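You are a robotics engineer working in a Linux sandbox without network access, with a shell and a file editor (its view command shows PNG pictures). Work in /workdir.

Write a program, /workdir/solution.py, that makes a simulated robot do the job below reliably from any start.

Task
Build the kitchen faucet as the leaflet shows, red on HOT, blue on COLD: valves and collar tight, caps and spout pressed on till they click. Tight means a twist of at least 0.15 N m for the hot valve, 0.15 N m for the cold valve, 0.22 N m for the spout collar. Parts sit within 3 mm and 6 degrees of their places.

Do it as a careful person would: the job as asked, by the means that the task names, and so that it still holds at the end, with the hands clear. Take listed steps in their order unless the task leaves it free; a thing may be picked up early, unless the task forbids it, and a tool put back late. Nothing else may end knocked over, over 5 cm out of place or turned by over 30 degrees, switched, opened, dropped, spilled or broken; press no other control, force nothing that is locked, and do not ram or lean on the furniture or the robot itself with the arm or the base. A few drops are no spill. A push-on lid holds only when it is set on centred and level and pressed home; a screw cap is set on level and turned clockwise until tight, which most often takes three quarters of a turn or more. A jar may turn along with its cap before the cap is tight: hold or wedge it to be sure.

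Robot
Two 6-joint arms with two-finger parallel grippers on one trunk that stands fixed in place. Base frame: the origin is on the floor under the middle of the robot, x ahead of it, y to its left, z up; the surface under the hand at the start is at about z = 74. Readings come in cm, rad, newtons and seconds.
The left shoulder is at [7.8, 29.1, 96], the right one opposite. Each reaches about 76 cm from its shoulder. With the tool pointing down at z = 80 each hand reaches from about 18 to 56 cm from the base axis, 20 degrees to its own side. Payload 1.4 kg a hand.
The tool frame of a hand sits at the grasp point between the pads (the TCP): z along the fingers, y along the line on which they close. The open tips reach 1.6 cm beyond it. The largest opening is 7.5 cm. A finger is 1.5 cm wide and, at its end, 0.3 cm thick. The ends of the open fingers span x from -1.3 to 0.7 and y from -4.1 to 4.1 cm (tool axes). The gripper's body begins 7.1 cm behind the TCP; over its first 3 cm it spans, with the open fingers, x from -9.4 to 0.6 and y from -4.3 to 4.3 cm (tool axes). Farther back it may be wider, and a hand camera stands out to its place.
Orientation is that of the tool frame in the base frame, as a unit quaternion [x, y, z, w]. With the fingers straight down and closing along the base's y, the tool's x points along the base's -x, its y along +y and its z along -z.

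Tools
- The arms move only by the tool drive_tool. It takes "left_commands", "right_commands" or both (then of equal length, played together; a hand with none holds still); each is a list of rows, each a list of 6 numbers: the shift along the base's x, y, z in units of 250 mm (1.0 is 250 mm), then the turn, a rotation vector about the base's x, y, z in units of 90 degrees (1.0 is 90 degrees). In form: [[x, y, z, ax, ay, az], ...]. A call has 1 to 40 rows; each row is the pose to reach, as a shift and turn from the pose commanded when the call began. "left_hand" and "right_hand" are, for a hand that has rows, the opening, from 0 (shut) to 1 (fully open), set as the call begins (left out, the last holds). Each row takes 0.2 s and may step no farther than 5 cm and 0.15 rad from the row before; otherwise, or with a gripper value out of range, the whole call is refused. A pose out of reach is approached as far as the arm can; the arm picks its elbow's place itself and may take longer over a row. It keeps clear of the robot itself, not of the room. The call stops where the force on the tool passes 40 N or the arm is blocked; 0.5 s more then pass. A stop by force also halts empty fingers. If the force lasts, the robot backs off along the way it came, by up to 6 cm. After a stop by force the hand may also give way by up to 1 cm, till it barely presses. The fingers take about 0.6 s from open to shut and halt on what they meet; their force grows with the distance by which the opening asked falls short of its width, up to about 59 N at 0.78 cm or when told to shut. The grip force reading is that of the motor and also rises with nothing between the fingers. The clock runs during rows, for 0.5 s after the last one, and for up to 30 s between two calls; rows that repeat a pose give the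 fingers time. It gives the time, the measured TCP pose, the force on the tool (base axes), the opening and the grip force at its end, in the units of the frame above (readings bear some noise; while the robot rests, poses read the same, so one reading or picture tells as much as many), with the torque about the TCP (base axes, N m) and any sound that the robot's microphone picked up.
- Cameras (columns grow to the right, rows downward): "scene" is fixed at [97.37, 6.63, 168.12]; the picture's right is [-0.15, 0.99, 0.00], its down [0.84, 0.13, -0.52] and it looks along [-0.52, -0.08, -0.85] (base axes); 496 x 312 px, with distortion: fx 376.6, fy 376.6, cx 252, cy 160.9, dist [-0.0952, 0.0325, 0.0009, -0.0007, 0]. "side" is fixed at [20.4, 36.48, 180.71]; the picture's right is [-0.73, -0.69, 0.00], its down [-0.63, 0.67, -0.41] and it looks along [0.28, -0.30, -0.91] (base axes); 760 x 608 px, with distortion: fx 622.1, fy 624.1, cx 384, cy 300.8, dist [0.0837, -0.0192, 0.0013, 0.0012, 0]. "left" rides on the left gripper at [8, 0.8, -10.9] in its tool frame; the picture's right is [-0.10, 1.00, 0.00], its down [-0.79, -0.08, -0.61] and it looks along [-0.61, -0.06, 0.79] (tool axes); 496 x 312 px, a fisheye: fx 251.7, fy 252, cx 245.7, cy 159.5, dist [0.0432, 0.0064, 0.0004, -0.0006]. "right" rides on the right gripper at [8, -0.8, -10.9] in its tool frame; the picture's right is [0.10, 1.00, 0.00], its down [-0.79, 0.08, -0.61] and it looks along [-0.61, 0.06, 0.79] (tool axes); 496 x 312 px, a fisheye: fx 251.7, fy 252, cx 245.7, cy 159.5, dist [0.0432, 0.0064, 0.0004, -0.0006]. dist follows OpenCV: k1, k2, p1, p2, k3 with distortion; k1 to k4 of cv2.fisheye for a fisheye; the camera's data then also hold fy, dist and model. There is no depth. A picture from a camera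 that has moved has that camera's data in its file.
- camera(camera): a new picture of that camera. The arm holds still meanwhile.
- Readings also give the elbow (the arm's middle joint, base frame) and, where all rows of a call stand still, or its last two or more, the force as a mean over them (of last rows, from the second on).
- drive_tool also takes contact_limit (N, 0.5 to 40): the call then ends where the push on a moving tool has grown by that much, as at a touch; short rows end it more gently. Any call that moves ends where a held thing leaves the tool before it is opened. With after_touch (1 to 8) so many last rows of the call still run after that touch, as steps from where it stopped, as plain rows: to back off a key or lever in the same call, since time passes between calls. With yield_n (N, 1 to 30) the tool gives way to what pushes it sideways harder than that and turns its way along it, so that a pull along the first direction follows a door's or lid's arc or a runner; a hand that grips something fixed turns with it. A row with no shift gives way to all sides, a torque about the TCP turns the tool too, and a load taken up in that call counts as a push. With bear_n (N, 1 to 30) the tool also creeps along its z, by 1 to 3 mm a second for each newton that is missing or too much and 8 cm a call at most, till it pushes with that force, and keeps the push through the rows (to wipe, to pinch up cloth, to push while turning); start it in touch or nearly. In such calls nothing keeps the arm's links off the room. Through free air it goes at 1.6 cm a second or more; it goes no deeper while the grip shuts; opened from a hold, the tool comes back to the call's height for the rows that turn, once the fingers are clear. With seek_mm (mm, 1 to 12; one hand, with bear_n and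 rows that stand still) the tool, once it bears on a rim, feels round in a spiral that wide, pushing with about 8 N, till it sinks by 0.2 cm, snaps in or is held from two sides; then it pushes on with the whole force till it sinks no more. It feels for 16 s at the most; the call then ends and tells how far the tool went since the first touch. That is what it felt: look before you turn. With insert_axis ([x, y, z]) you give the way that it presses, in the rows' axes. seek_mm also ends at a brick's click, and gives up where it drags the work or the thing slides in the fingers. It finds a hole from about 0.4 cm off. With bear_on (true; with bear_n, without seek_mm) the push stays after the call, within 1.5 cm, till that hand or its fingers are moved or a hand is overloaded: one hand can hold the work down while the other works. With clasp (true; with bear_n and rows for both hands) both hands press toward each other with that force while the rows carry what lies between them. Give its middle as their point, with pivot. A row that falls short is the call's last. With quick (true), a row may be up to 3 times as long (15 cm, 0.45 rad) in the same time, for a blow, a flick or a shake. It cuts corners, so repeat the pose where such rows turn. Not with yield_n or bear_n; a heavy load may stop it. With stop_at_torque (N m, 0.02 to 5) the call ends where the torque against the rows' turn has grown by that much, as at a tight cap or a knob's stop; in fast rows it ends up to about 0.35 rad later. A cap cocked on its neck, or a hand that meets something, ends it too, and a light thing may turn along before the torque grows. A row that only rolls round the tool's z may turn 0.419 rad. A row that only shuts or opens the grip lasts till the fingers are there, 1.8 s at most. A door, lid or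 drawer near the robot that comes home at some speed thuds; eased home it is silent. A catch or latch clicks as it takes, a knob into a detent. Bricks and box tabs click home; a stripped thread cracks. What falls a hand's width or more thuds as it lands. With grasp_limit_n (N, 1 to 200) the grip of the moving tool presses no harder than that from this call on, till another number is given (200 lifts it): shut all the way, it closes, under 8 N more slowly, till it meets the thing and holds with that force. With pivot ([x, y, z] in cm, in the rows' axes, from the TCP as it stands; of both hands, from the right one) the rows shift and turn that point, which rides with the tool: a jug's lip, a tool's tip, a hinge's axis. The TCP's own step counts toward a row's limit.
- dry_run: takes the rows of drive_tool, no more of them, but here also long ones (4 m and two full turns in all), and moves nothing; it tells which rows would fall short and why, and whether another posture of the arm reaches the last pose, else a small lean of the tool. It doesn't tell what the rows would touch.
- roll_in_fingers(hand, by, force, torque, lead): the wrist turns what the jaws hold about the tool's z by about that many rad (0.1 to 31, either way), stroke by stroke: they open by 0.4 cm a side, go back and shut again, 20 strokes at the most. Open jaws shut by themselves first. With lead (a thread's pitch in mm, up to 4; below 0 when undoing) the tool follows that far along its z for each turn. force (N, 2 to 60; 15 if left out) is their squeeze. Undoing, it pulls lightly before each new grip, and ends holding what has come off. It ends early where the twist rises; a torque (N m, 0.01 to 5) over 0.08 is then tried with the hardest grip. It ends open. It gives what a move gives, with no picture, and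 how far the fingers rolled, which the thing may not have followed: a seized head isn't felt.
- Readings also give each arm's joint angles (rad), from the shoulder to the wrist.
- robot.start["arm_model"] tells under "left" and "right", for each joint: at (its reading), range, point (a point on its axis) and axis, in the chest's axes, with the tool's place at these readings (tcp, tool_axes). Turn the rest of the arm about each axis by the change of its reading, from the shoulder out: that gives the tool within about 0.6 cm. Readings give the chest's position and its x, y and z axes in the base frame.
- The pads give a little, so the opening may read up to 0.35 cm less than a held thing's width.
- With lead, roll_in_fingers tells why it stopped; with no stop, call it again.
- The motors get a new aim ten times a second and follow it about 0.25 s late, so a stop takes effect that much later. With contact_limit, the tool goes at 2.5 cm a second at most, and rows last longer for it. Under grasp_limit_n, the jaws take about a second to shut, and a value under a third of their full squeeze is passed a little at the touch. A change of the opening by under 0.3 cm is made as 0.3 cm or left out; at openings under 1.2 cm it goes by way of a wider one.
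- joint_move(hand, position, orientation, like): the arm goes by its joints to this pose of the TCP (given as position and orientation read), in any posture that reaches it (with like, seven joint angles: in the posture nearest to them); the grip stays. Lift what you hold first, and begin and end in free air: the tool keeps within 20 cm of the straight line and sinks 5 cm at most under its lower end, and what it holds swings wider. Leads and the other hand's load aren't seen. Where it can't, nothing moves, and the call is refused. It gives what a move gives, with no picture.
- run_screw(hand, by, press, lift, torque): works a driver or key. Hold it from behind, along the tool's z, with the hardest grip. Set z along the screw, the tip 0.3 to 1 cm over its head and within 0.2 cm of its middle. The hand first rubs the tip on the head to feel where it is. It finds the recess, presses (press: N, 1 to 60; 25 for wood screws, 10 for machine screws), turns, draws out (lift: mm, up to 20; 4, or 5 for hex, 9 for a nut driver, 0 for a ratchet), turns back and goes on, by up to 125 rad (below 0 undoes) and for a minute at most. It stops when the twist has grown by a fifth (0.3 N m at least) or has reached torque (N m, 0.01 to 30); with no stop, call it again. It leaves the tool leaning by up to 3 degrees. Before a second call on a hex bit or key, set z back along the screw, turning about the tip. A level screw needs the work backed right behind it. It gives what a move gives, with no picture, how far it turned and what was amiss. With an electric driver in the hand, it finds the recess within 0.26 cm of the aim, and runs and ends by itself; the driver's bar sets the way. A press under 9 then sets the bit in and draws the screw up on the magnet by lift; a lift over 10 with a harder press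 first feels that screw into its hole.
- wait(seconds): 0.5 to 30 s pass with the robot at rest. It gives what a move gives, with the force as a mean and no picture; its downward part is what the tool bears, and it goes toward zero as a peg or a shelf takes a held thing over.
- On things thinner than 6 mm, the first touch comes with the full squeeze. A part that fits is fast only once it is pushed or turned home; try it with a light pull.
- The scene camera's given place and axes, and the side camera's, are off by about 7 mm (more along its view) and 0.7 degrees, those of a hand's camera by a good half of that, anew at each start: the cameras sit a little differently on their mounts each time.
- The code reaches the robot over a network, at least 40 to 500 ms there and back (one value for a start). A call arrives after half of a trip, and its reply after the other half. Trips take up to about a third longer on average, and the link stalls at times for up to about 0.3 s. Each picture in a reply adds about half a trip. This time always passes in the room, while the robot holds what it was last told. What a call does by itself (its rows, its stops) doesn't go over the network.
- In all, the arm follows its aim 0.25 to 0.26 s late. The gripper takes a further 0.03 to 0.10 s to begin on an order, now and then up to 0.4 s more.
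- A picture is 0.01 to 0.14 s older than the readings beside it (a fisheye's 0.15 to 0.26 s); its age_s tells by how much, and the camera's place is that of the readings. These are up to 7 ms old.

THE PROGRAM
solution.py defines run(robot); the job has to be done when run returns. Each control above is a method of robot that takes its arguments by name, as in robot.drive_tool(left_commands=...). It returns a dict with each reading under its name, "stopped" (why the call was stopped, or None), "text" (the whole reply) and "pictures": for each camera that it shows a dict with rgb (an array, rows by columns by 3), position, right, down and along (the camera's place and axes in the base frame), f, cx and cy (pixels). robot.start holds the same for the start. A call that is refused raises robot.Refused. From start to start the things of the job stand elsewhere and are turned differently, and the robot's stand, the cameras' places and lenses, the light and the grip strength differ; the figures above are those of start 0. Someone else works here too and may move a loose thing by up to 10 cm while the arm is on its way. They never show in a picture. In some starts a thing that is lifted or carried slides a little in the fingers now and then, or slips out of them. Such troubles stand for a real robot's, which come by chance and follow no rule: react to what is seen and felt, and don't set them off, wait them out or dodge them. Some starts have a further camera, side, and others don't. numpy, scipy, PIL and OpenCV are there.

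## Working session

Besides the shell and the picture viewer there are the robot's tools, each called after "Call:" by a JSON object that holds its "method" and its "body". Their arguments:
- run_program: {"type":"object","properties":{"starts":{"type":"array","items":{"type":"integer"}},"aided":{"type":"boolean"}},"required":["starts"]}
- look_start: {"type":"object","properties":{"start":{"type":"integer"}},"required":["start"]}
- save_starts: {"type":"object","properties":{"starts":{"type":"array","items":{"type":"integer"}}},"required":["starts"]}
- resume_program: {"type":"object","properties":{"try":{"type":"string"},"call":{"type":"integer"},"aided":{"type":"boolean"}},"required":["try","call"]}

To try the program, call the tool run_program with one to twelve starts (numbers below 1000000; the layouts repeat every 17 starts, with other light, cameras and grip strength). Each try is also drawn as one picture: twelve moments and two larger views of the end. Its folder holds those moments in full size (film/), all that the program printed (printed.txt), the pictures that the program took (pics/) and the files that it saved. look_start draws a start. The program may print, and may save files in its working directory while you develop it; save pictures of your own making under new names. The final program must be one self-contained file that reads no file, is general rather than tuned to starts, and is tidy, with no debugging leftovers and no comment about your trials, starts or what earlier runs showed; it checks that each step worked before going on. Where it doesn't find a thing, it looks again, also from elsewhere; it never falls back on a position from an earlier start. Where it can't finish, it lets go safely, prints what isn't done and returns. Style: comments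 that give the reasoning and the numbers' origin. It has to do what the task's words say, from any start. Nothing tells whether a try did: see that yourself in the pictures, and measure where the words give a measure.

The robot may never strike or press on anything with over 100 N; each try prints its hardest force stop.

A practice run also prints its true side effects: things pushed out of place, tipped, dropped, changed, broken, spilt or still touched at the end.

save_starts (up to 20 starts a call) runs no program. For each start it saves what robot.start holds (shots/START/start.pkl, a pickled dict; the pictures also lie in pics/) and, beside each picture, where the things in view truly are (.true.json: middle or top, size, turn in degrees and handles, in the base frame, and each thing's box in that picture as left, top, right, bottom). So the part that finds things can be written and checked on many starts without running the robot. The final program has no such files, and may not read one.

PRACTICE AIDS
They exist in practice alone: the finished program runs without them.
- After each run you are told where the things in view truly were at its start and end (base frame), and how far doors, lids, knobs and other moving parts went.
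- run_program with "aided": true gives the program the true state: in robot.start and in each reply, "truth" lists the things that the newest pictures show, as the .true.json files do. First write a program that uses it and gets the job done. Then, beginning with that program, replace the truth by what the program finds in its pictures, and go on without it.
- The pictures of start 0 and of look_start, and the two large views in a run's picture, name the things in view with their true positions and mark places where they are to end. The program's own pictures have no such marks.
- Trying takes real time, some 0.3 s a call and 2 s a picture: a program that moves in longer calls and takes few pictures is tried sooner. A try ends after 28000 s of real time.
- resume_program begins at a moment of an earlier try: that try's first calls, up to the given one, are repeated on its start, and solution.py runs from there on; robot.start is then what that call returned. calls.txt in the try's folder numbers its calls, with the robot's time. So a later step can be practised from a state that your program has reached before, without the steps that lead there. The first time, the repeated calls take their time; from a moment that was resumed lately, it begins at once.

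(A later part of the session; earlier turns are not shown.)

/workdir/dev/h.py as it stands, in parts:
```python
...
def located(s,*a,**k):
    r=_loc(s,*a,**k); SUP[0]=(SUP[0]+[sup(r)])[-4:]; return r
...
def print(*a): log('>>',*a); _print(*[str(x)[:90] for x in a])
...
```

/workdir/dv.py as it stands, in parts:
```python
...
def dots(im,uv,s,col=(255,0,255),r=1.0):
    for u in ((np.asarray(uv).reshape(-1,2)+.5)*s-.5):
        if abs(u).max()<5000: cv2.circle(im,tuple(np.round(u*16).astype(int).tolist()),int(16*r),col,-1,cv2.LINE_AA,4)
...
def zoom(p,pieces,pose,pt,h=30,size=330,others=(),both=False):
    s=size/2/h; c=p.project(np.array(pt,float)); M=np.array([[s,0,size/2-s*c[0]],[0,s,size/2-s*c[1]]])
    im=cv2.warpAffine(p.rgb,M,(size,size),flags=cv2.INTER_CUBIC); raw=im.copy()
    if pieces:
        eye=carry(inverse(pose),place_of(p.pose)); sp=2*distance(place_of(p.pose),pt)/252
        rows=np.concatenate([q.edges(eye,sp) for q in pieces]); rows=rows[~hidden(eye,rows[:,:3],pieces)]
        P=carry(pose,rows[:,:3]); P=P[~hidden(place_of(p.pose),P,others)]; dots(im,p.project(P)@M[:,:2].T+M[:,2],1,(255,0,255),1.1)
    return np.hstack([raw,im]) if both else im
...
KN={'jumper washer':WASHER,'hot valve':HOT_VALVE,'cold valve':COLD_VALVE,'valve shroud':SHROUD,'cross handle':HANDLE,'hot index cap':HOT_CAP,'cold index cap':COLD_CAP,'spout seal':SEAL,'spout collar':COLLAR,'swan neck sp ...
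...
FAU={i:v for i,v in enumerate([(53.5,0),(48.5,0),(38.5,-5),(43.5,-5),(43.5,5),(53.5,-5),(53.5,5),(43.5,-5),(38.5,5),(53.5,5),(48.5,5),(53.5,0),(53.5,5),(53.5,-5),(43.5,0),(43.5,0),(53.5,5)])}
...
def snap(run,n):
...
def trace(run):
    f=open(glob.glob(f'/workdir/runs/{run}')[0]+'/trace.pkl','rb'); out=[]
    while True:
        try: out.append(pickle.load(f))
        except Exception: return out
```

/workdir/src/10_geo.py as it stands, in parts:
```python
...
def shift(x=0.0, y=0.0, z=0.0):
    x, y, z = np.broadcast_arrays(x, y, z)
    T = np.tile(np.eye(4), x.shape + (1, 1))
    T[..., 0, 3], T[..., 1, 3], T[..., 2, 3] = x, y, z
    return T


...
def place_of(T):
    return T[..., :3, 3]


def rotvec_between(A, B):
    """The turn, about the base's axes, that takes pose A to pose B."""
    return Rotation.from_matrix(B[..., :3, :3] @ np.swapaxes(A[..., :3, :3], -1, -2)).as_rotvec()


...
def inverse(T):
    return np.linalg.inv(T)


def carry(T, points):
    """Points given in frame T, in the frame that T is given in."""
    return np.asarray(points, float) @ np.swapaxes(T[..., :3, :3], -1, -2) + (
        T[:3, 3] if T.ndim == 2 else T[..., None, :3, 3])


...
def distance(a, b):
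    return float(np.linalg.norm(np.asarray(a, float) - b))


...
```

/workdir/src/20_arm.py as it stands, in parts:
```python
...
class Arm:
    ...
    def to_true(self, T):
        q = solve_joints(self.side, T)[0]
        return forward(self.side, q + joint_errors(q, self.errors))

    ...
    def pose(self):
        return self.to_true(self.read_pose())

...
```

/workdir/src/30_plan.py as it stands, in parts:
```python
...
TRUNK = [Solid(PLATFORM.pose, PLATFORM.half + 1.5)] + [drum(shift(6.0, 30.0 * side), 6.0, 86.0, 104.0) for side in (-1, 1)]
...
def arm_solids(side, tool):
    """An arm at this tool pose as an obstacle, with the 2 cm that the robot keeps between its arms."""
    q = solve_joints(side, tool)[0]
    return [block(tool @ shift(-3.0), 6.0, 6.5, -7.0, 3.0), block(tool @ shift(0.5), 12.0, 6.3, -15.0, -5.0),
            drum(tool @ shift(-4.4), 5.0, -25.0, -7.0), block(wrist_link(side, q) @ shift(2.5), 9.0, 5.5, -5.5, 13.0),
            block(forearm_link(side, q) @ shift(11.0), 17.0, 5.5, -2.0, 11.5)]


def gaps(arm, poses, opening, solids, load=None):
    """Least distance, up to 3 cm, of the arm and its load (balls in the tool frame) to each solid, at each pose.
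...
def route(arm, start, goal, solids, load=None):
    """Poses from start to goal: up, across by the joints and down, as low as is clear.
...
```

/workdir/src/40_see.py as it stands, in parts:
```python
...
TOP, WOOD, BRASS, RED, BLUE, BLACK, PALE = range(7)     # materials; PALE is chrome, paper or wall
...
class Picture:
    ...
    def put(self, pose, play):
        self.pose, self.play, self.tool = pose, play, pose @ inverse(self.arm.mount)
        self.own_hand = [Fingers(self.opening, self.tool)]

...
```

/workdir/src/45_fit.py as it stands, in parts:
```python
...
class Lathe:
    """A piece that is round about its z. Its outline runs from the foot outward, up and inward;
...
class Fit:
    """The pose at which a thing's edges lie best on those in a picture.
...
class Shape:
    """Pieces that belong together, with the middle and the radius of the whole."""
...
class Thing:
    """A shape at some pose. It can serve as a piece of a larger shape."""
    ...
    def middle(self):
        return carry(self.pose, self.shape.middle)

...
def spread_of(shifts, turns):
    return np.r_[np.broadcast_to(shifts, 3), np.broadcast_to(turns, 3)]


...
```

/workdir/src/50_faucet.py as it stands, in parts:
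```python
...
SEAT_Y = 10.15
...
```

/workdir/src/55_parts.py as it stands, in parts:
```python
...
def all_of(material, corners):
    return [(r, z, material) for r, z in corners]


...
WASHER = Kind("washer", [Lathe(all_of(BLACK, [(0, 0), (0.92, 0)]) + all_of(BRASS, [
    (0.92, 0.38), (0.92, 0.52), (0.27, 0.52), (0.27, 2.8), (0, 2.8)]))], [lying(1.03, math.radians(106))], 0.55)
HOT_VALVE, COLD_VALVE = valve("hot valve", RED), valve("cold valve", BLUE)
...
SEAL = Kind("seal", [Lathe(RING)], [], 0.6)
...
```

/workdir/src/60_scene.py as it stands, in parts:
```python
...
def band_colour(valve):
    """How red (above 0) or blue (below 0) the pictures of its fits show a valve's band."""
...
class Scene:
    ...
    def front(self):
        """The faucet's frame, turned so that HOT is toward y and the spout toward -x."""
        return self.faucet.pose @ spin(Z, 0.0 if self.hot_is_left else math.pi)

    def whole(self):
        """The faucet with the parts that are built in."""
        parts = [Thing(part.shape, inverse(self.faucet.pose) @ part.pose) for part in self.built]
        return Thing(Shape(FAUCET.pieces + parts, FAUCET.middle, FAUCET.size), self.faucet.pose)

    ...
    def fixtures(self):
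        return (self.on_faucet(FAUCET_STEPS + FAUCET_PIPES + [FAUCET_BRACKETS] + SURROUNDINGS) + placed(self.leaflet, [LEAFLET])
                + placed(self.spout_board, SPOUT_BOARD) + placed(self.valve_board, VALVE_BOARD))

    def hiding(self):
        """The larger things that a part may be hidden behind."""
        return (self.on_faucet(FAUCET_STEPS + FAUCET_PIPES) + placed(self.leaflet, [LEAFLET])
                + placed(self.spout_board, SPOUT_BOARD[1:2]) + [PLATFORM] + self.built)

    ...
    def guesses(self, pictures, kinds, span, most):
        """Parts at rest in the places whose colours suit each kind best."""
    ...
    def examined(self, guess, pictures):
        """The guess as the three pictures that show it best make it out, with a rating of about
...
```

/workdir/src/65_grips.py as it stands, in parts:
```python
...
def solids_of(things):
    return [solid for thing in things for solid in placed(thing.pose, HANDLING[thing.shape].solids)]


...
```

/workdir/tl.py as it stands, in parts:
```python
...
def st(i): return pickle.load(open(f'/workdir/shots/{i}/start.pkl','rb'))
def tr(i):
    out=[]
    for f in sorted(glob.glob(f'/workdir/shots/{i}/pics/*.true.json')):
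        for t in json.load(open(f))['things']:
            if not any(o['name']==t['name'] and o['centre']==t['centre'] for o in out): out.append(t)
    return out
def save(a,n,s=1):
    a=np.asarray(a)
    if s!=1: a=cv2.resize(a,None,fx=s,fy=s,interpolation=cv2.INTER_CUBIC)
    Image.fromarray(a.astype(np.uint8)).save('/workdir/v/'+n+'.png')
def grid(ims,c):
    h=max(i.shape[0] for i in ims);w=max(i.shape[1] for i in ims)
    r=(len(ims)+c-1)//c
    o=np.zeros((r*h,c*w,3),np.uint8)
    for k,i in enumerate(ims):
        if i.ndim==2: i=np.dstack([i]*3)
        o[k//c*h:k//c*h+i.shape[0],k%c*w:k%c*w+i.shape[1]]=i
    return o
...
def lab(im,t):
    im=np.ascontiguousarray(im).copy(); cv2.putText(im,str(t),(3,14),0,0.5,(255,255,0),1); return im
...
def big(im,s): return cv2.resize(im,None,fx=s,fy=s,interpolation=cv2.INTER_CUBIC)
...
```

View /workdir/runs/023_start3/film.png

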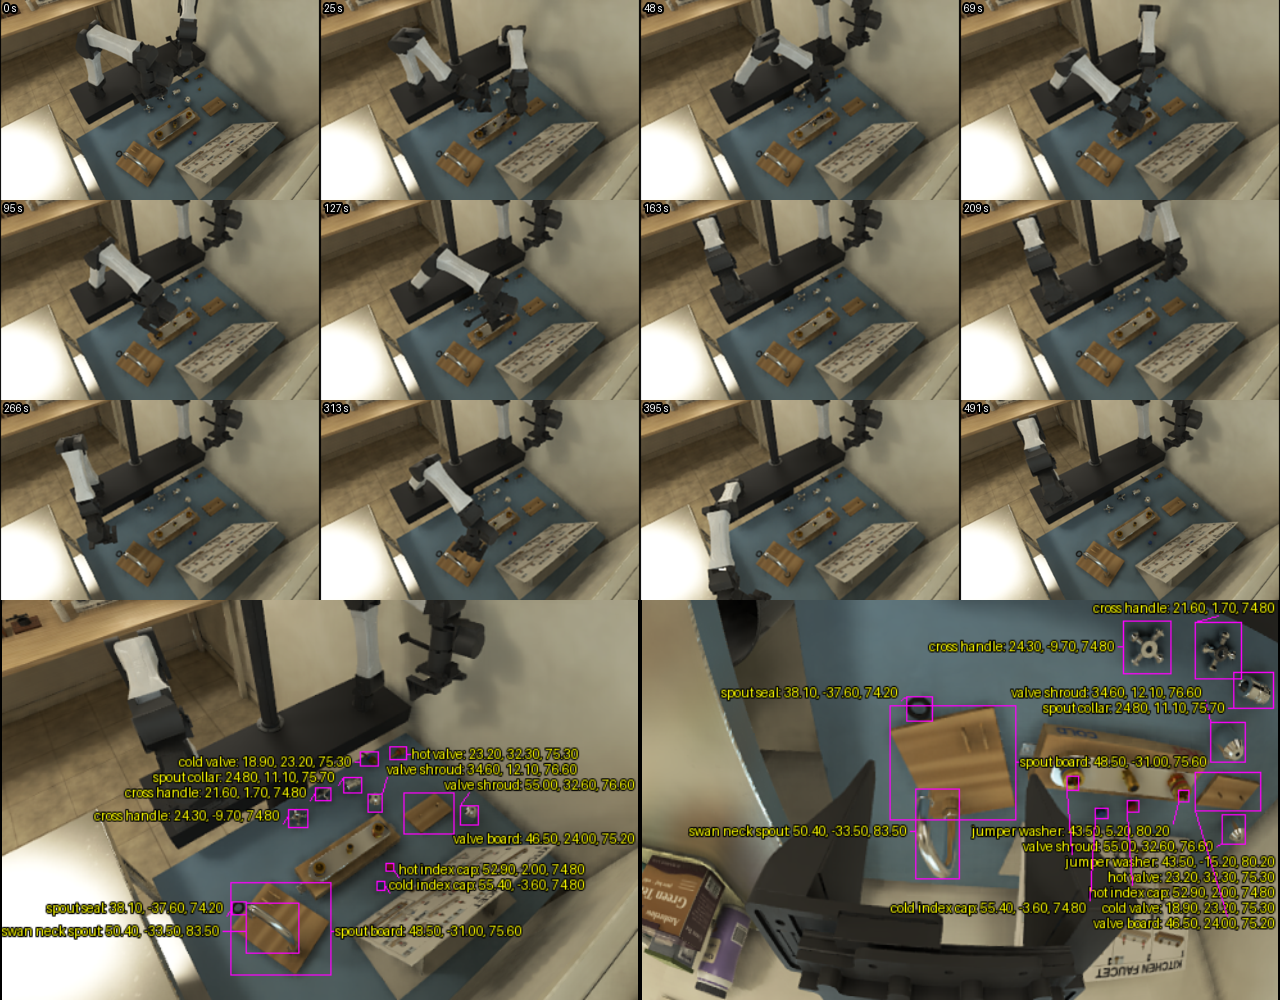

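```bash
cd /workdir; python3 - <<'E'
from dv import *
ims=[]
for i in (3,4):
  s=st(i)
  for c in ('scene','side'):
    if c not in s['pictures']: continue
    p=s['pictures'][c]; R=np.array([p['right'],p['down'],p['along']],float); K=np.array([[p['f'],0,p['cx']],[0,p.get('fy',p['f']),p['cy']],[0,0,1]])
    sc=2 if c=='scene' else 1
    im=big(np.array(p['rgb']),sc)
    def pr(P):
        L=(P-np.array(p['position']))@R.T
        return cv2.projectPoints(L.reshape(-1,1,3),np.zeros(3),np.zeros(3),K,np.array(p['dist'],float))[0].reshape(-1,2)
    for y,z,col in ((-48.5,74,(255,0,0)),(-49,92.5,(255,0,255)),(-57,92,(0,160,0))):
        dots(im,pr(np.array([(FAU[i][0]+x,FAU[i][1]+y,z) for x in np.arange(-50,42,2.)])),sc,col,1.5)
    ims.append(cv2.resize(im,(760,int(760*im.shape[0]/im.shape[1]))))
H=max(i.shape[0] for i in ims); ims=[np.pad(i,((0,H-i.shape[0]),(0,0),(0,0))) for i in ims]
save(grid(ims,2),'s')
lo=[];
for i in range(17):
    T=[t for t in tr(i) if t['name'] in KN]; c=np.array([t['centre'][:2] for t in T])-FAU[i]; print(i,len(T),c.min(0),c.max(0))
D=[]
for run in ('023_start1','023_start2','023_start3'):
    for t in trace(run):
        if t['rows']>6 and t['ok'] and t['ctx'] in('search','inspect','insert','take'): D.append(np.r_[place_of(t['read'])-place_of(t['aim']),np.linalg.norm(rotvec_between(t['read'],t['aim']))])
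D=np.array(D); print(len(D),np.percentile(np.linalg.norm(D[:,:3],axis=1),[10,50,75,90,97]),np.percentile(D[:,3],[10,50,90]))
E
cat dev/f5.py; cat runs/015_start8/printed.txt | cut -c1-200 | head -40
```

```text
0 13 [-24.4 -36. ] [15.7 43. ]
1 13 [-21.5 -35. ] [20.4 40.7]
2 13 [-20.1 -34. ] [12.1 31.6]
3 13 [-24.6 -32.6] [11.9 37.6]
4 13 [-23.3 -36.2] [18.4 35. ]
5 13 [-24.  -31.5] [14.2 37.2]
6 13 [-24.8 -31.7] [11.4 39.5]
7 13 [-23.7 -34.1] [ 8.  41.4]
8 13 [-19.8 -36. ] [11. 42.]
9 13 [-24.6 -34.6] [13.6 39.5]
10 13 [-22.9 -29.9] [10.9 38.2]
11 13 [-20.9 -34.3] [17.4 39.5]
12 13 [-22.4 -36.5] [11.5 36.8]
13 13 [-25.4 -36.1] [ 9.9 41.8]
14 13 [-21.9 -36.5] [10.4 29.7]
15 13 [-19.7 -32.5] [15.5 34.2]
16 13 [-24.5 -34.4] [13.7 40.5]
346 [0.1  0.24 0.37 0.57 0.91] [0.   0.01 0.02]
def run(robot):
    b=XB(robot); a=b.L; a.aim=a.read_pose(); b.snap('side')
    n='spout seal'; put(b,a,n,[25,-7],FAU,80.6,.25,(0,1.45),4.8,6,pref=15)
    tol(b,a,n,FAU,[(.15,0),(0,.2),(-.3,0)],1.6,5,5)
    down(b,a,n,8,.5,6); leave(b,a,n,4.6)
    n='spout collar'
    for tr in range(2):
        t=dict(b.find(n)); t['yaw']=-151; T,T2=b.plan(a,t,FAU@shift(z=80.6),3.3,(-.2,.6),4.8,np.arange(-80,81,5))
        if b.pick(a,t,T,4.8,60): break
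    a.nudge([0,0,8]); b.go(a,raised(T2,6),skip=b.find(n)); a.drive(raised(T2,.6)); a.settle(raised(T2,.6)); b.rep(a,'over',n); b.snap('left','over')
    tol(b,a,n,FAU,[(0,0),(.15,0),(0,.2),(-.3,0),(0,-.4)],1.6)
    down(b,a,n,8,.5,6); leave(b,a,n,4.6)
plan spout seal tilt 25 az 290 320 cost 0.0 0.0
[8] at: [26.05 -6.55 75.96] F [-1.2, 3.6, 10.7] T [-0.16, -0.2, 0.03] w 4.79 0.1 | ([25.7, -7.0, 74.2], -61.0, 0)
[9] shut: [25.97 -6.79 75.96] F [0.9, 0.5, 9.9] T [0.05, 0.06, -0.01] w 2.03 5.7 | ([25.5, -7.2, 74.3], -57.0, 0)
[11] up: [25.97 -6.71 81.37] F [0.5, 0.3, -0.5] T [0.01, 0.03, 0.03] w 2.03 6.2 | ([25.4, -7.1, 79.5], -57.0, 0)
[16] over: [38.    5.35 82.73] F [-0.9, -0.4, 0.5] T [0.03, 0.02, -0.03] w 2.03 6.4 | ([39.1, 4.9, 81.2], 34.0, 1)
[18] servo: [37.41  5.46 82.62] F [-0.1, -0.2, -0.7] T [-0.01, 0.01, -0.01] w 2.03 5.9 | ([38.5, 5.0, 81.0], 34.0, 1)
24 off [ 0.16 -0.01] plain: sank 0.5 at [ 0.06 -0.01] tilt 0 F [-1.8, 1.7, 8.8] | seek 17s sank 0.5 at [-0.04  0.19] tilt 0 F [-2.4, 1.1, 3.8] ['the left tool went since the first touch: [-0.08, 0.15,
35 off [0.06 0.19] plain: sank 1.4 at [-0.14  0.19] tilt 2 F [-2.3, 0.4, 1.0]
41 off [-0.24 -0.01] plain: sank 1.4 at [-0.14  0.09] tilt 3 F [0.1, 1.2, 2.9]
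[48] down: [37.69  5.42 82.19] F [-0.2, -0.2, 0.2] T [0.0, -0.02, 0.0] w 2.03 6.4 | ([38.5, 4.9, 81.8], 34.0, 2)
[49] down: [37.67  5.33 81.78] F [-0.5, 0.1, 0.8] T [0.03, -0.01, 0.01] w 2.03 6.1 | ([38.5, 4.9, 81.4], 34.0, 2)
[50] down: [37.64  5.46 81.21] F [0.3, -0.2, 0.1] T [0.03, -0.03, 0.0] w 2.03 6.6 | ([38.5, 5.0, 80.8], 34.0, 2)
[51] down: [37.67  5.41 80.96] F [-1.0, 1.9, 4.1] T [-0.02, 0.01, -0.03] w 2.03 6.3 | ([38.5, 5.0, 80.7], 34.0, 1)
[52] down: [37.76  5.35 80.37] F [-1.5, 0.2, 7.0] T [-0.01, -0.03, 0.01] w 2.03 6.8 | ([38.6, 4.9, 80.6], 33.0, 1)
[54] open: [37.62  5.42 80.22] F [0.2, 0.4, 1.2] T [0.01, -0.01, 0.03] w 4.64 0.1 | ([38.7, 4.8, 80.1], 35.0, 35)
[56] off: [37.58  5.45 85.  ] F [1.0, -0.8, -1.7] T [-0.07, -0.04, -0.01] w 4.64 0.0 | ([38.7, 4.8, 80.1], 36.0, 35)
plan spout collar tilt 80 az 180 0 cost 0.02 0.01
[64] at: [29.84  7.49 76.43] F [-0.7, 1.0, 0.3] T [0.01, 0.01, 0.02] w 4.64 0.0 | ([30.5, 7.9, 75.7], -59.0, 90)
[65] shut: [29.87  7.47 76.43] F [0.4, -1.0, 2.4] T [0.0, 0.04, 0.01] w 3.29 59.0 | ([30.5, 8.0, 75.7], -61.0, 90)
[67] up: [29.65  7.72 82.18] F [0.2, 0.0, -2.4] T [-0.03, -0.02, -0.08] w 3.29 58.7 | ([30.2, 8.2, 81.3], -60.0, 90)
[75] over: [37.71  4.98 84.42] F [0.0, -0.6, -2.6] T [-0.03, -0.03, -0.03] w 3.29 58.8 | ([38.7, 5.2, 83.9], 167.0, 2)
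83 off [ 0.06 -0.01] plain: sank 0.4 at [ 0.06 -0.01] tilt 1 F [-6.7, 1.8, 5.2] | seek 17s sank 0.6 at [0.36 0.49] tilt 4 F [-0.2, -1.5, 8.2] ['the left tool went since the first touch: [0.35, 0.59, -
92 off [ 0.16 -0.01] plain: sank 0.5 at [ 0.46 -0.11] tilt 3 F [-2.4, 0.5, 3.3] | seek 17s sank 0.7 at [-0.14  0.39] tilt 6 F [-2.0, -3.1, 8.0] ['the left tool went since the first touch: [-0.53, 0.58
103 off [-0.14  0.19] plain: sank 0.6 at [ 0.26 -0.01] tilt 6 F [-0.3, -1.1, 2.3] | seek 17s sank 1.0 at [-0.34 -1.21] tilt 7 F [3.0, 1.2, 7.8] ['the left tool went since the first touch: [-0.72, -1.1
111 off [-0.34 -0.01] plain: sank 1.0 at [-0.24 -0.21] tilt 10 F [-0.4, -0.1, 1.7] | seek 8s sank 2.0 at [0.46 0.09] tilt 10 F [0.1, 0.0, 0.3] ['the left tool went since the first touch: [0.47, 0.33, 
117 off [ 0.06 -0.41] plain: sank 1.3 at [ 0.06 -0.51] tilt 8 F [-0.5, 1.2, 1.1]
[125] down: [37.62  4.74 83.86] F [-0.4, -0.8, -1.9] T [0.0, 0.01, 0.03] w 3.28 59.1 | ([38.5, 5.0, 83.4], 164.0, 9)
[126] down: [37.64  4.81 83.39] F [-0.2, 1.2, 0.5] T [0.02, 0.01, 0.03] w 3.28 59.2 | ([38.5, 5.0, 83.0], 164.0, 9)
[127] down: [37.69  4.67 83.28] F [0.5, 0.3, 0.8] T [0.02, -0.04, 0.04] w 3.28 59.3 | ([38.6, 4.9, 82.9], 164.0, 8)
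[128] down: [37.86  4.63 83.04] F [0.7, 0.0, 0.3] T [0.0, -0.02, 0.0] w 3.28 59.5 | ([38.7, 4.9, 82.7], 165.0, 8)
[129] down: [37.85  4.67 82.39] F [0.8, -0.4, -1.3] T [-0.01, -0.05, 0.04] w 3.28 59.2 | ([38.8, 5.0, 82.0], 165.0, 8)
[130] down: [37.85  4.72 82.32] F [-4.6, 2.7, 16.9] T [0.07, 4.13, 0.1] w 3.28 58.8 | ([38.7, 4.9, 82.1], 165.0, 7)
[132] open: [37.85  4.66 82.41] F [-6.6, 2.2, 15.9] T [0.27, 2.61, -0.24] w 4.57 0.1 | ([38.5, 5.0, 81.8], 163.0, 0)
[134] off: [37.9   4.81 86.87] F [-0.4, -0.8, -1.3] T [-0.04, -0.04, 0.0] w 4.57 0.2 | ([38.5, 5.0, 81.8], 163.0, 0)
```

View /workdir/v/s.png

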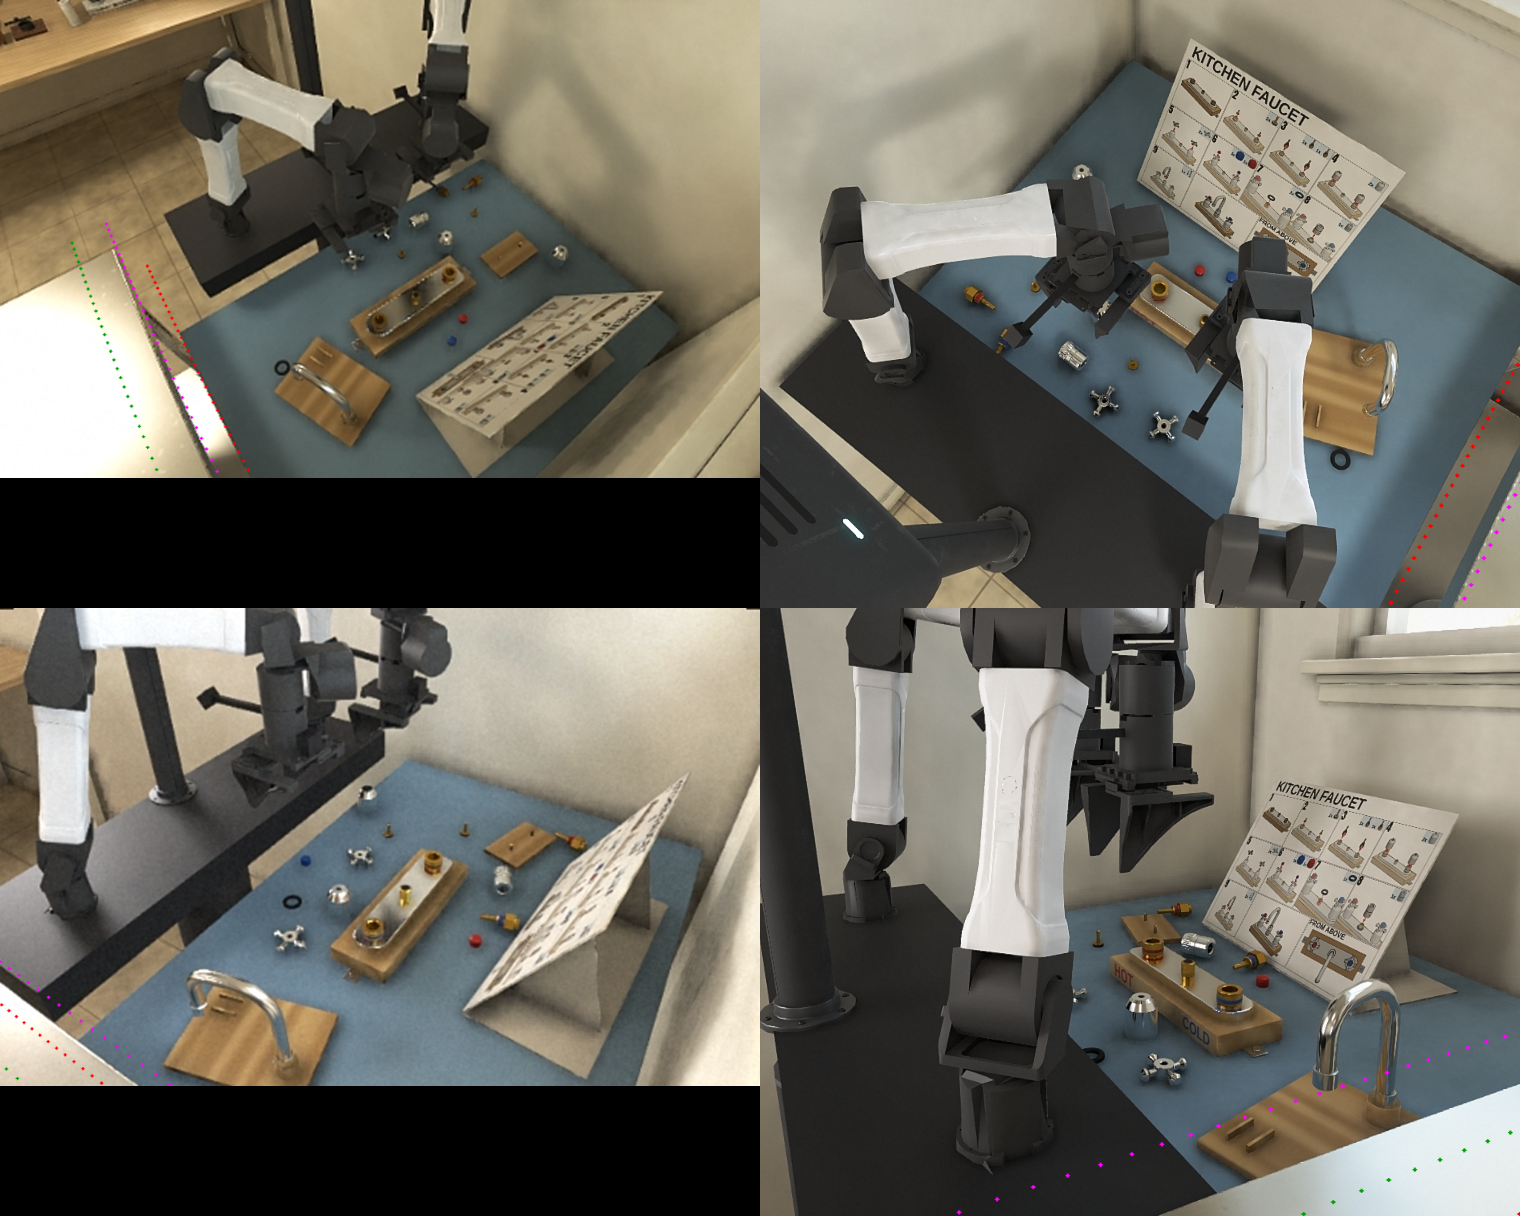

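```bash
cd /workdir; python3 - <<'E'
from dv import *
ims=[]
for run,ns,side in (('023_start2',(45,46,47,48,49),-1),('023_start4',(8,9,10,11,12),1)):
  for n in ns:
    p=snap(run,n); g=p.S.front()@shift(0,side*SEAT_Y,78.8)
    ims.append(lab(zoom(p,[],g,carry(g,[0,0,1.8]),h=32,size=250),f'{n} {p.arm.name} {distance(place_of(p.pose),place_of(g)):.0f}'))
for n in (39,40,41,226,228):
    p=snap('023_start1',n); q=[q for q in p.S.loose if q.shape is SEAL][0]
    ims.append(lab(zoom(p,[],q.pose,q.middle,h=70,size=250),f'{n} {p.arm.name} {distance(place_of(p.pose),q.middle):.0f}'))
save(grid(ims,5),'s')
T=trace('023_start1'); t=[t for t in T if t['n']==893][0]; p=snap('023_start1',225); S=p.S; a=p.A['right']
sol=S.fixtures()+solids_of(S.loose+S.built)+arm_solids(1,p.A['left'].pose)
g=gaps(a,t['true'][None],7.5,sol)[0]
for s_,x in zip(sol,g):
    if x<3: print(place_of(s_.pose),s_.half,x)
print([ (q.shape.name,q.middle) for q in S.loose])
for t in T:
    if 88<=t['n']<=97: print(t['n'],t['ctx'],place_of(t['aim']),place_of(t['true']),t['w'],t['f'],t['k'])
E
```

```text
[49.46 -7.66 84.4 ] [2.93 2.93 0.8 ] 2.8029445990322004
[('spout', array([ 45.97, -33.02,  83.49])), ('collar', array([27.89, -9.84, 75.73])), ('seal', array([ 53.53, -14.49,  74.09]))]
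88 take [ 52.17 -17.07  75.92] [ 53.43 -14.47  76.13] 5.39 [-0.4, 0.1, 1.4] {}
89 take [ 52.21 -17.03  75.73] [ 53.44 -14.41  75.8 ] 5.39 [-1.1, -0.1, 0.6] {}
90 take [ 52.24 -17.03  75.53] [ 53.55 -14.38  75.58] 5.39 [-3.1, -1.4, 0.8] {}
91 take [ 52.21 -17.05  75.34] [ 53.54 -14.47  75.47] 5.39 [0.2, -0.7, 2.3] {}
92 take [ 52.19 -17.01  75.15] [ 53.47 -14.42  75.41] 5.39 [2.3, -0.7, 5.2] {}
93 take [ 52.13 -17.13  75.43] [ 53.54 -14.48  75.45] 5.39 [2.7, -0.2, 2.2] {}
94 take [ 52.13 -17.13  75.43] [ 53.54 -14.48  75.44] 2.83 [1.2, 0.2, 2.6] {'opening': 2.8}
95 take [ 52.17 -17.12  78.42] [ 53.46 -14.55  78.23] 2.83 [0.2, 0.3, -0.4] {}
96 set_down [34.59 -7.02 79.25] [34.9  -4.02 79.4 ] 2.8 [0.6, -0.3, 0.4] {}
97 approach [34.58 -7.03 76.78] [34.77 -4.05 76.89] 2.8 [0.9, -0.7, 1.5] {'contact_limit': 8}
```

View /workdir/v/s.png

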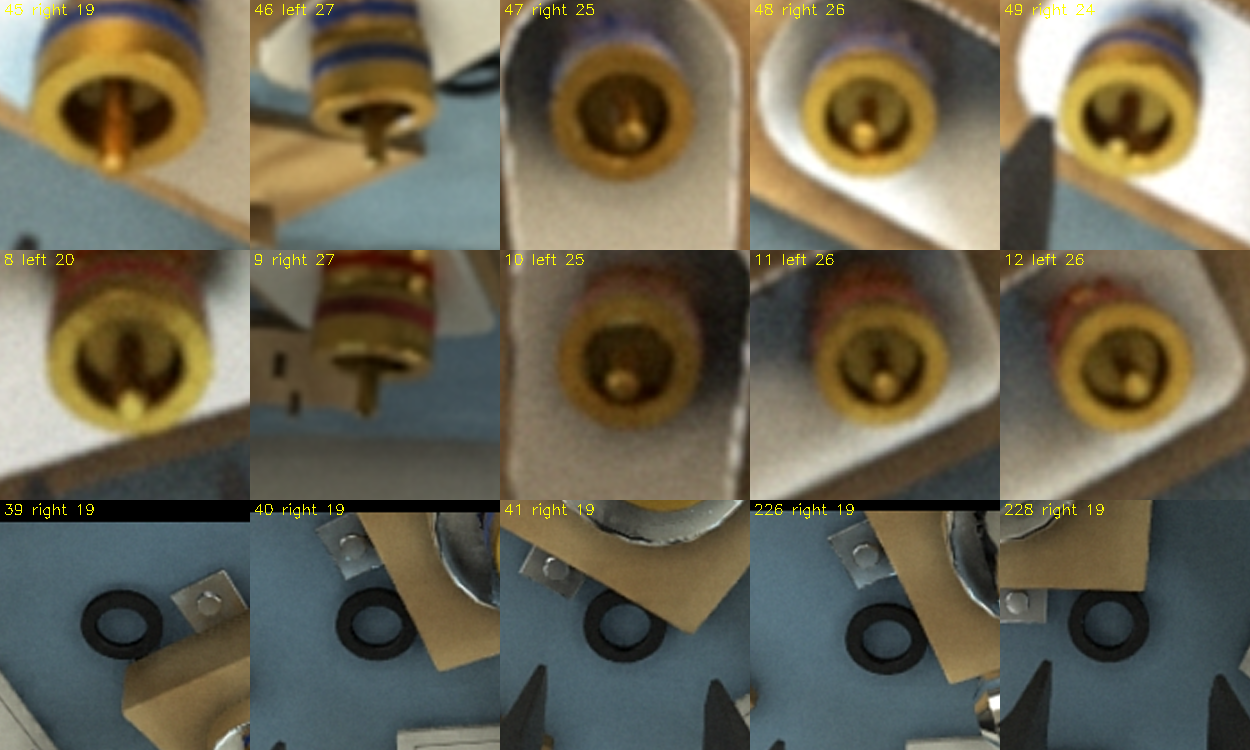

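```bash
cd /workdir; python3 - <<'E'
from dv import *
T=trace('023_start1'); t=[t for t in T if t['n']==893][0]; print('rot',rotvec_between(t['read'],t['aim']))
p=snap('023_start1',225); S=p.S; a=p.A['right']; sol=S.fixtures()+solids_of(S.loose+S.built)+arm_solids(1,p.A['left'].pose)+TRUNK
P,lack=route(a,a.to_true(t['a0']),a.to_true(t['aim']),sol); print(lack,len(P),gaps(a,P,7.5,sol).min(1),place_of(P)[:,2])
STEM=Shape([Lathe(all_of(PALE,[(0.27,0.52),(0.27,2.8),(0,2.8)]))],WASHER.middle,WASHER.size)
def anch(p,g):
    fit=Fit(p.S.whole(),p,shift(*place_of(g)),spread_of(.25,.01),[Thing(WASHER,g)])
    if fit.support>.3 and fit.count>40: p.put(p.S.faucet.pose@inverse(fit.pose)@p.pose,.03)
for run,ns,side,true in (('023_start2',(45,46,47,48,49,50),-1,1),('023_start4',(8,9,10,11,12),1,1),('023_start3',(17,18,19,20,21),-1,1),('023_start2',(34,35,36,37,38,39,22,23,24,25,26,27),-1,0),('023_start4',(8,9,10,11,12,13,4,5),-1,0)):
  out=[]
  for n in ns:
    p=snap(run,n); g=p.S.front()@shift(0,side*SEAT_Y,78.8); p.S.built=[]; anch(p,g); v=place_of(p.pose)-place_of(g)
    r=[Thing(sh,g).located([p],spread_of(.1,.03),[p.S.whole()]) for sh in (WASHER,STEM)]
    if r[0].fits: out.append(f"{np.linalg.norm(v):.0f}cm {math.acos(v[2]/np.linalg.norm(v)):.1f}: {r[0].support:.2f} {r[1].support:.2f}/{r[1].fits[0].count if r[1].fits else 0}")
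  print(run,true,' | '.join(out))
E
```

```text
rot [ 0.  0. -0.]
-0.05546799938543545 18 [2.16 2.33 2.25 2.65 3.   3.   3.   3.   3.   3.   3.   3.   3.   3.   3.   3.   3.   2.56] [83.99 86.23 88.75 88.92 89.07 89.19 89.28 89.35 89.39 89.41 89.41 89.39 89.35 89.3  89.23 89.15 89.06 86.07]
023_start2 1 19cm 0.8: 0.29 0.36/28 | 27cm 1.1: 0.04 0.21/17 | 25cm 0.3: 0.23 0.50/22 | 26cm 0.4: 0.21 0.52/22 | 24cm 0.6: 0.19 0.39/22 | 26cm 0.4: 0.24 0.61/22
023_start4 1 21cm 0.5: 0.21 0.42/27 | 27cm 1.2: 0.20 0.32/16 | 25cm 0.3: 0.25 0.53/22 | 26cm 0.4: 0.26 0.52/22 | 26cm 0.3: 0.24 0.54/22
023_start3 1 21cm 0.5: 0.25 0.45/27 | 27cm 1.1: 0.01 0.22/16 | 26cm 0.4: 0.24 0.49/22 | 26cm 0.3: 0.26 0.53/22 | 26cm 0.5: 0.25 0.53/22
023_start2 0 32cm 1.0: 0.13 0.00/0 | 29cm 0.9: 0.09 0.11/20 | 30cm 0.9: 0.00 0.00/0 | 28cm 0.9: 0.00 0.01/20 | 28cm 0.7: 0.08 0.07/20 | 25cm 0.7: 0.07 0.04/22
023_start4 0 31cm 1.0: 0.06 0.00/16 | 35cm 0.8: 0.07 0.08/18 | 33cm 0.7: 0.06 0.05/18 | 38cm 1.0: 0.03 0.04/9 | 30cm 1.0: 0.02 0.03/18
```

```bash
cd /workdir; python3 - <<'E'
from dv import *
ims=[]
for ns,K in (((71,72,73),HOT_VALVE),((215,216,217),SEAL)):
    P=[snap('023_start1',n) for n in ns]; S=P[0].S; q=[q for q in S.loose if q.shape is K][0]
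    for p in P:
        f=q.fit(p,(.6,.6,.15),(.03,.03,.15),S.hiding()); print(p.tag,p.arm.name,f.support,f.count,place_of(f.pose)-place_of(q.pose))
        ims.append(lab(zoom(p,K.pieces,q.pose,q.middle,h=60,size=300),f'{p.n}'))
    for PP in (P[:2],P):
        r=S.examined(Thing(K,q.pose),PP); print(r.rating,[(f.support,f.count) for f in r.fits],r.middle-q.middle, band_colour(r) if K is HOT_VALVE else '')
        print([round(S.examined(g,PP).rating,2) for g in S.guesses(PP,[K],(q.middle[:2]-K.size-4,q.middle[:2]+K.size+4),2)])
save(grid(ims,3),'s')
E
```

```text
inspect left 0.4445499920189123 150 [ 0.07 -0.37  0.27]
inspect left 0.18993926016447918 184 [ 0.23 -0.08  0.14]
inspect left 0.31134648472540294 154 [-0.28 -0.46  0.3 ]Traceback (most recent call last):
  File "<stdin>", line 9, in <module>
  File "/workdir/src/60_scene.py", line 51, in band_colour
    return (total[RED] - total[BLUE]) / len(valve.fits)
            ~~~~~^^^^^
TypeError: 'int' object is not subscriptable
```

View /workdir/v/s.png

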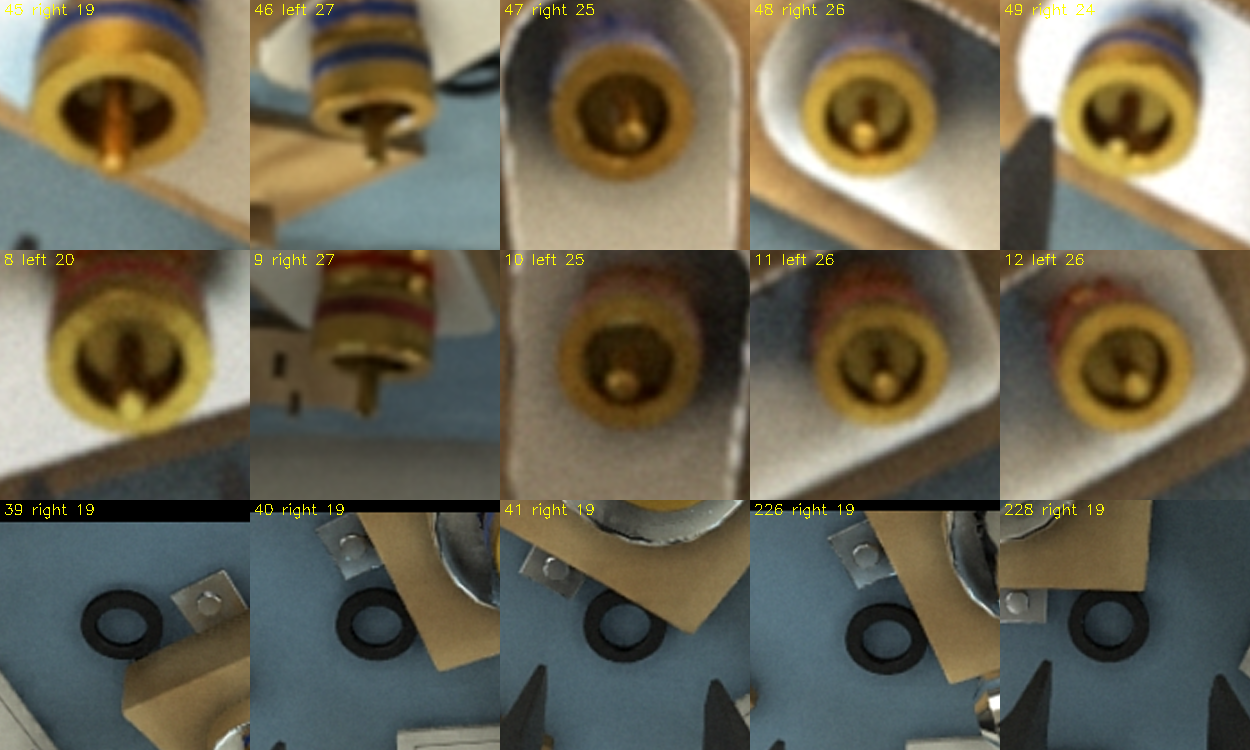

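```bash
cd /workdir; python3 - <<'E'
from dv import *
ims=[]
for ns,K in (((71,72,73),HOT_VALVE),((215,216,217),SEAL)):
    P=[snap('023_start1',n) for n in ns]; S=P[0].S; q=[q for q in S.loose if q.shape is K][0]
    for p in P:
        f=q.fit(p,(.6,.6,.15),(.03,.03,.15),S.hiding()); f2=q.fit(p,(.6,.6,.4),(.03,.03,.5),S.hiding()); print(p.tag,p.arm.name,round(f.support,2),f.count,place_of(f.pose)-place_of(q.pose),round(f2.support,2),place_of(f2.pose)-place_of(q.pose),rotvec_between(q.pose,f2.pose))
        ims.append(lab(zoom(p,K.pieces,q.pose,q.middle,h=60,size=300),f'{p.n}'))
    for PP in (P[:2],P):
        r=S.examined(Thing(K,q.pose),PP); print(r.rating,[(round(f.support,2),f.count) for f in r.fits],r.middle-q.middle)
        print([round(S.examined(g,PP).rating,2) for g in S.guesses(PP,[K],(q.middle[:2]-K.size-4,q.middle[:2]+K.size+4),2)])
save(grid(ims,3),'s2')
E
```

```text
inspect left 0.44 150 [ 0.07 -0.37  0.27] 0.51 [ 0.08 -0.24  0.45] [0.   0.01 0.38]
inspect left 0.19 184 [ 0.23 -0.08  0.14] 0.2 [ 0.22 -0.09  0.42] [ 0.01 -0.01 -0.02]
inspect left 0.31 154 [-0.28 -0.46  0.3 ] 0.39 [ 0.12 -0.26  0.53] [ 0.02 -0.03  0.41]
0.0 [] [0. 0. 0.]
[0.0, 0.0, 0.0, 0.0]
0.0 [] [0. 0. 0.]
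[0.0, 0.0, 0.0, 0.0]
inspect right 0.78 93 [-0.26 -0.12 -0.2 ] 0.78 [-0.23  0.   -0.41] [-0.02  0.01  0.  ]
inspect right 0.09 96 [-0.63  0.33 -0.02] 0.1 [-0.58  0.31 -0.11] [-0. -0.  0.]
inspect right 0.66 88 [ 0.42  0.14 -0.26] 0.67 [ 0.71  0.23 -0.38] [ 0.01  0.01 -0.  ]
0.0 [] [0. 0. 0.]
[0.0]
0.0 [] [0. 0. 0.]
[0.0]
```

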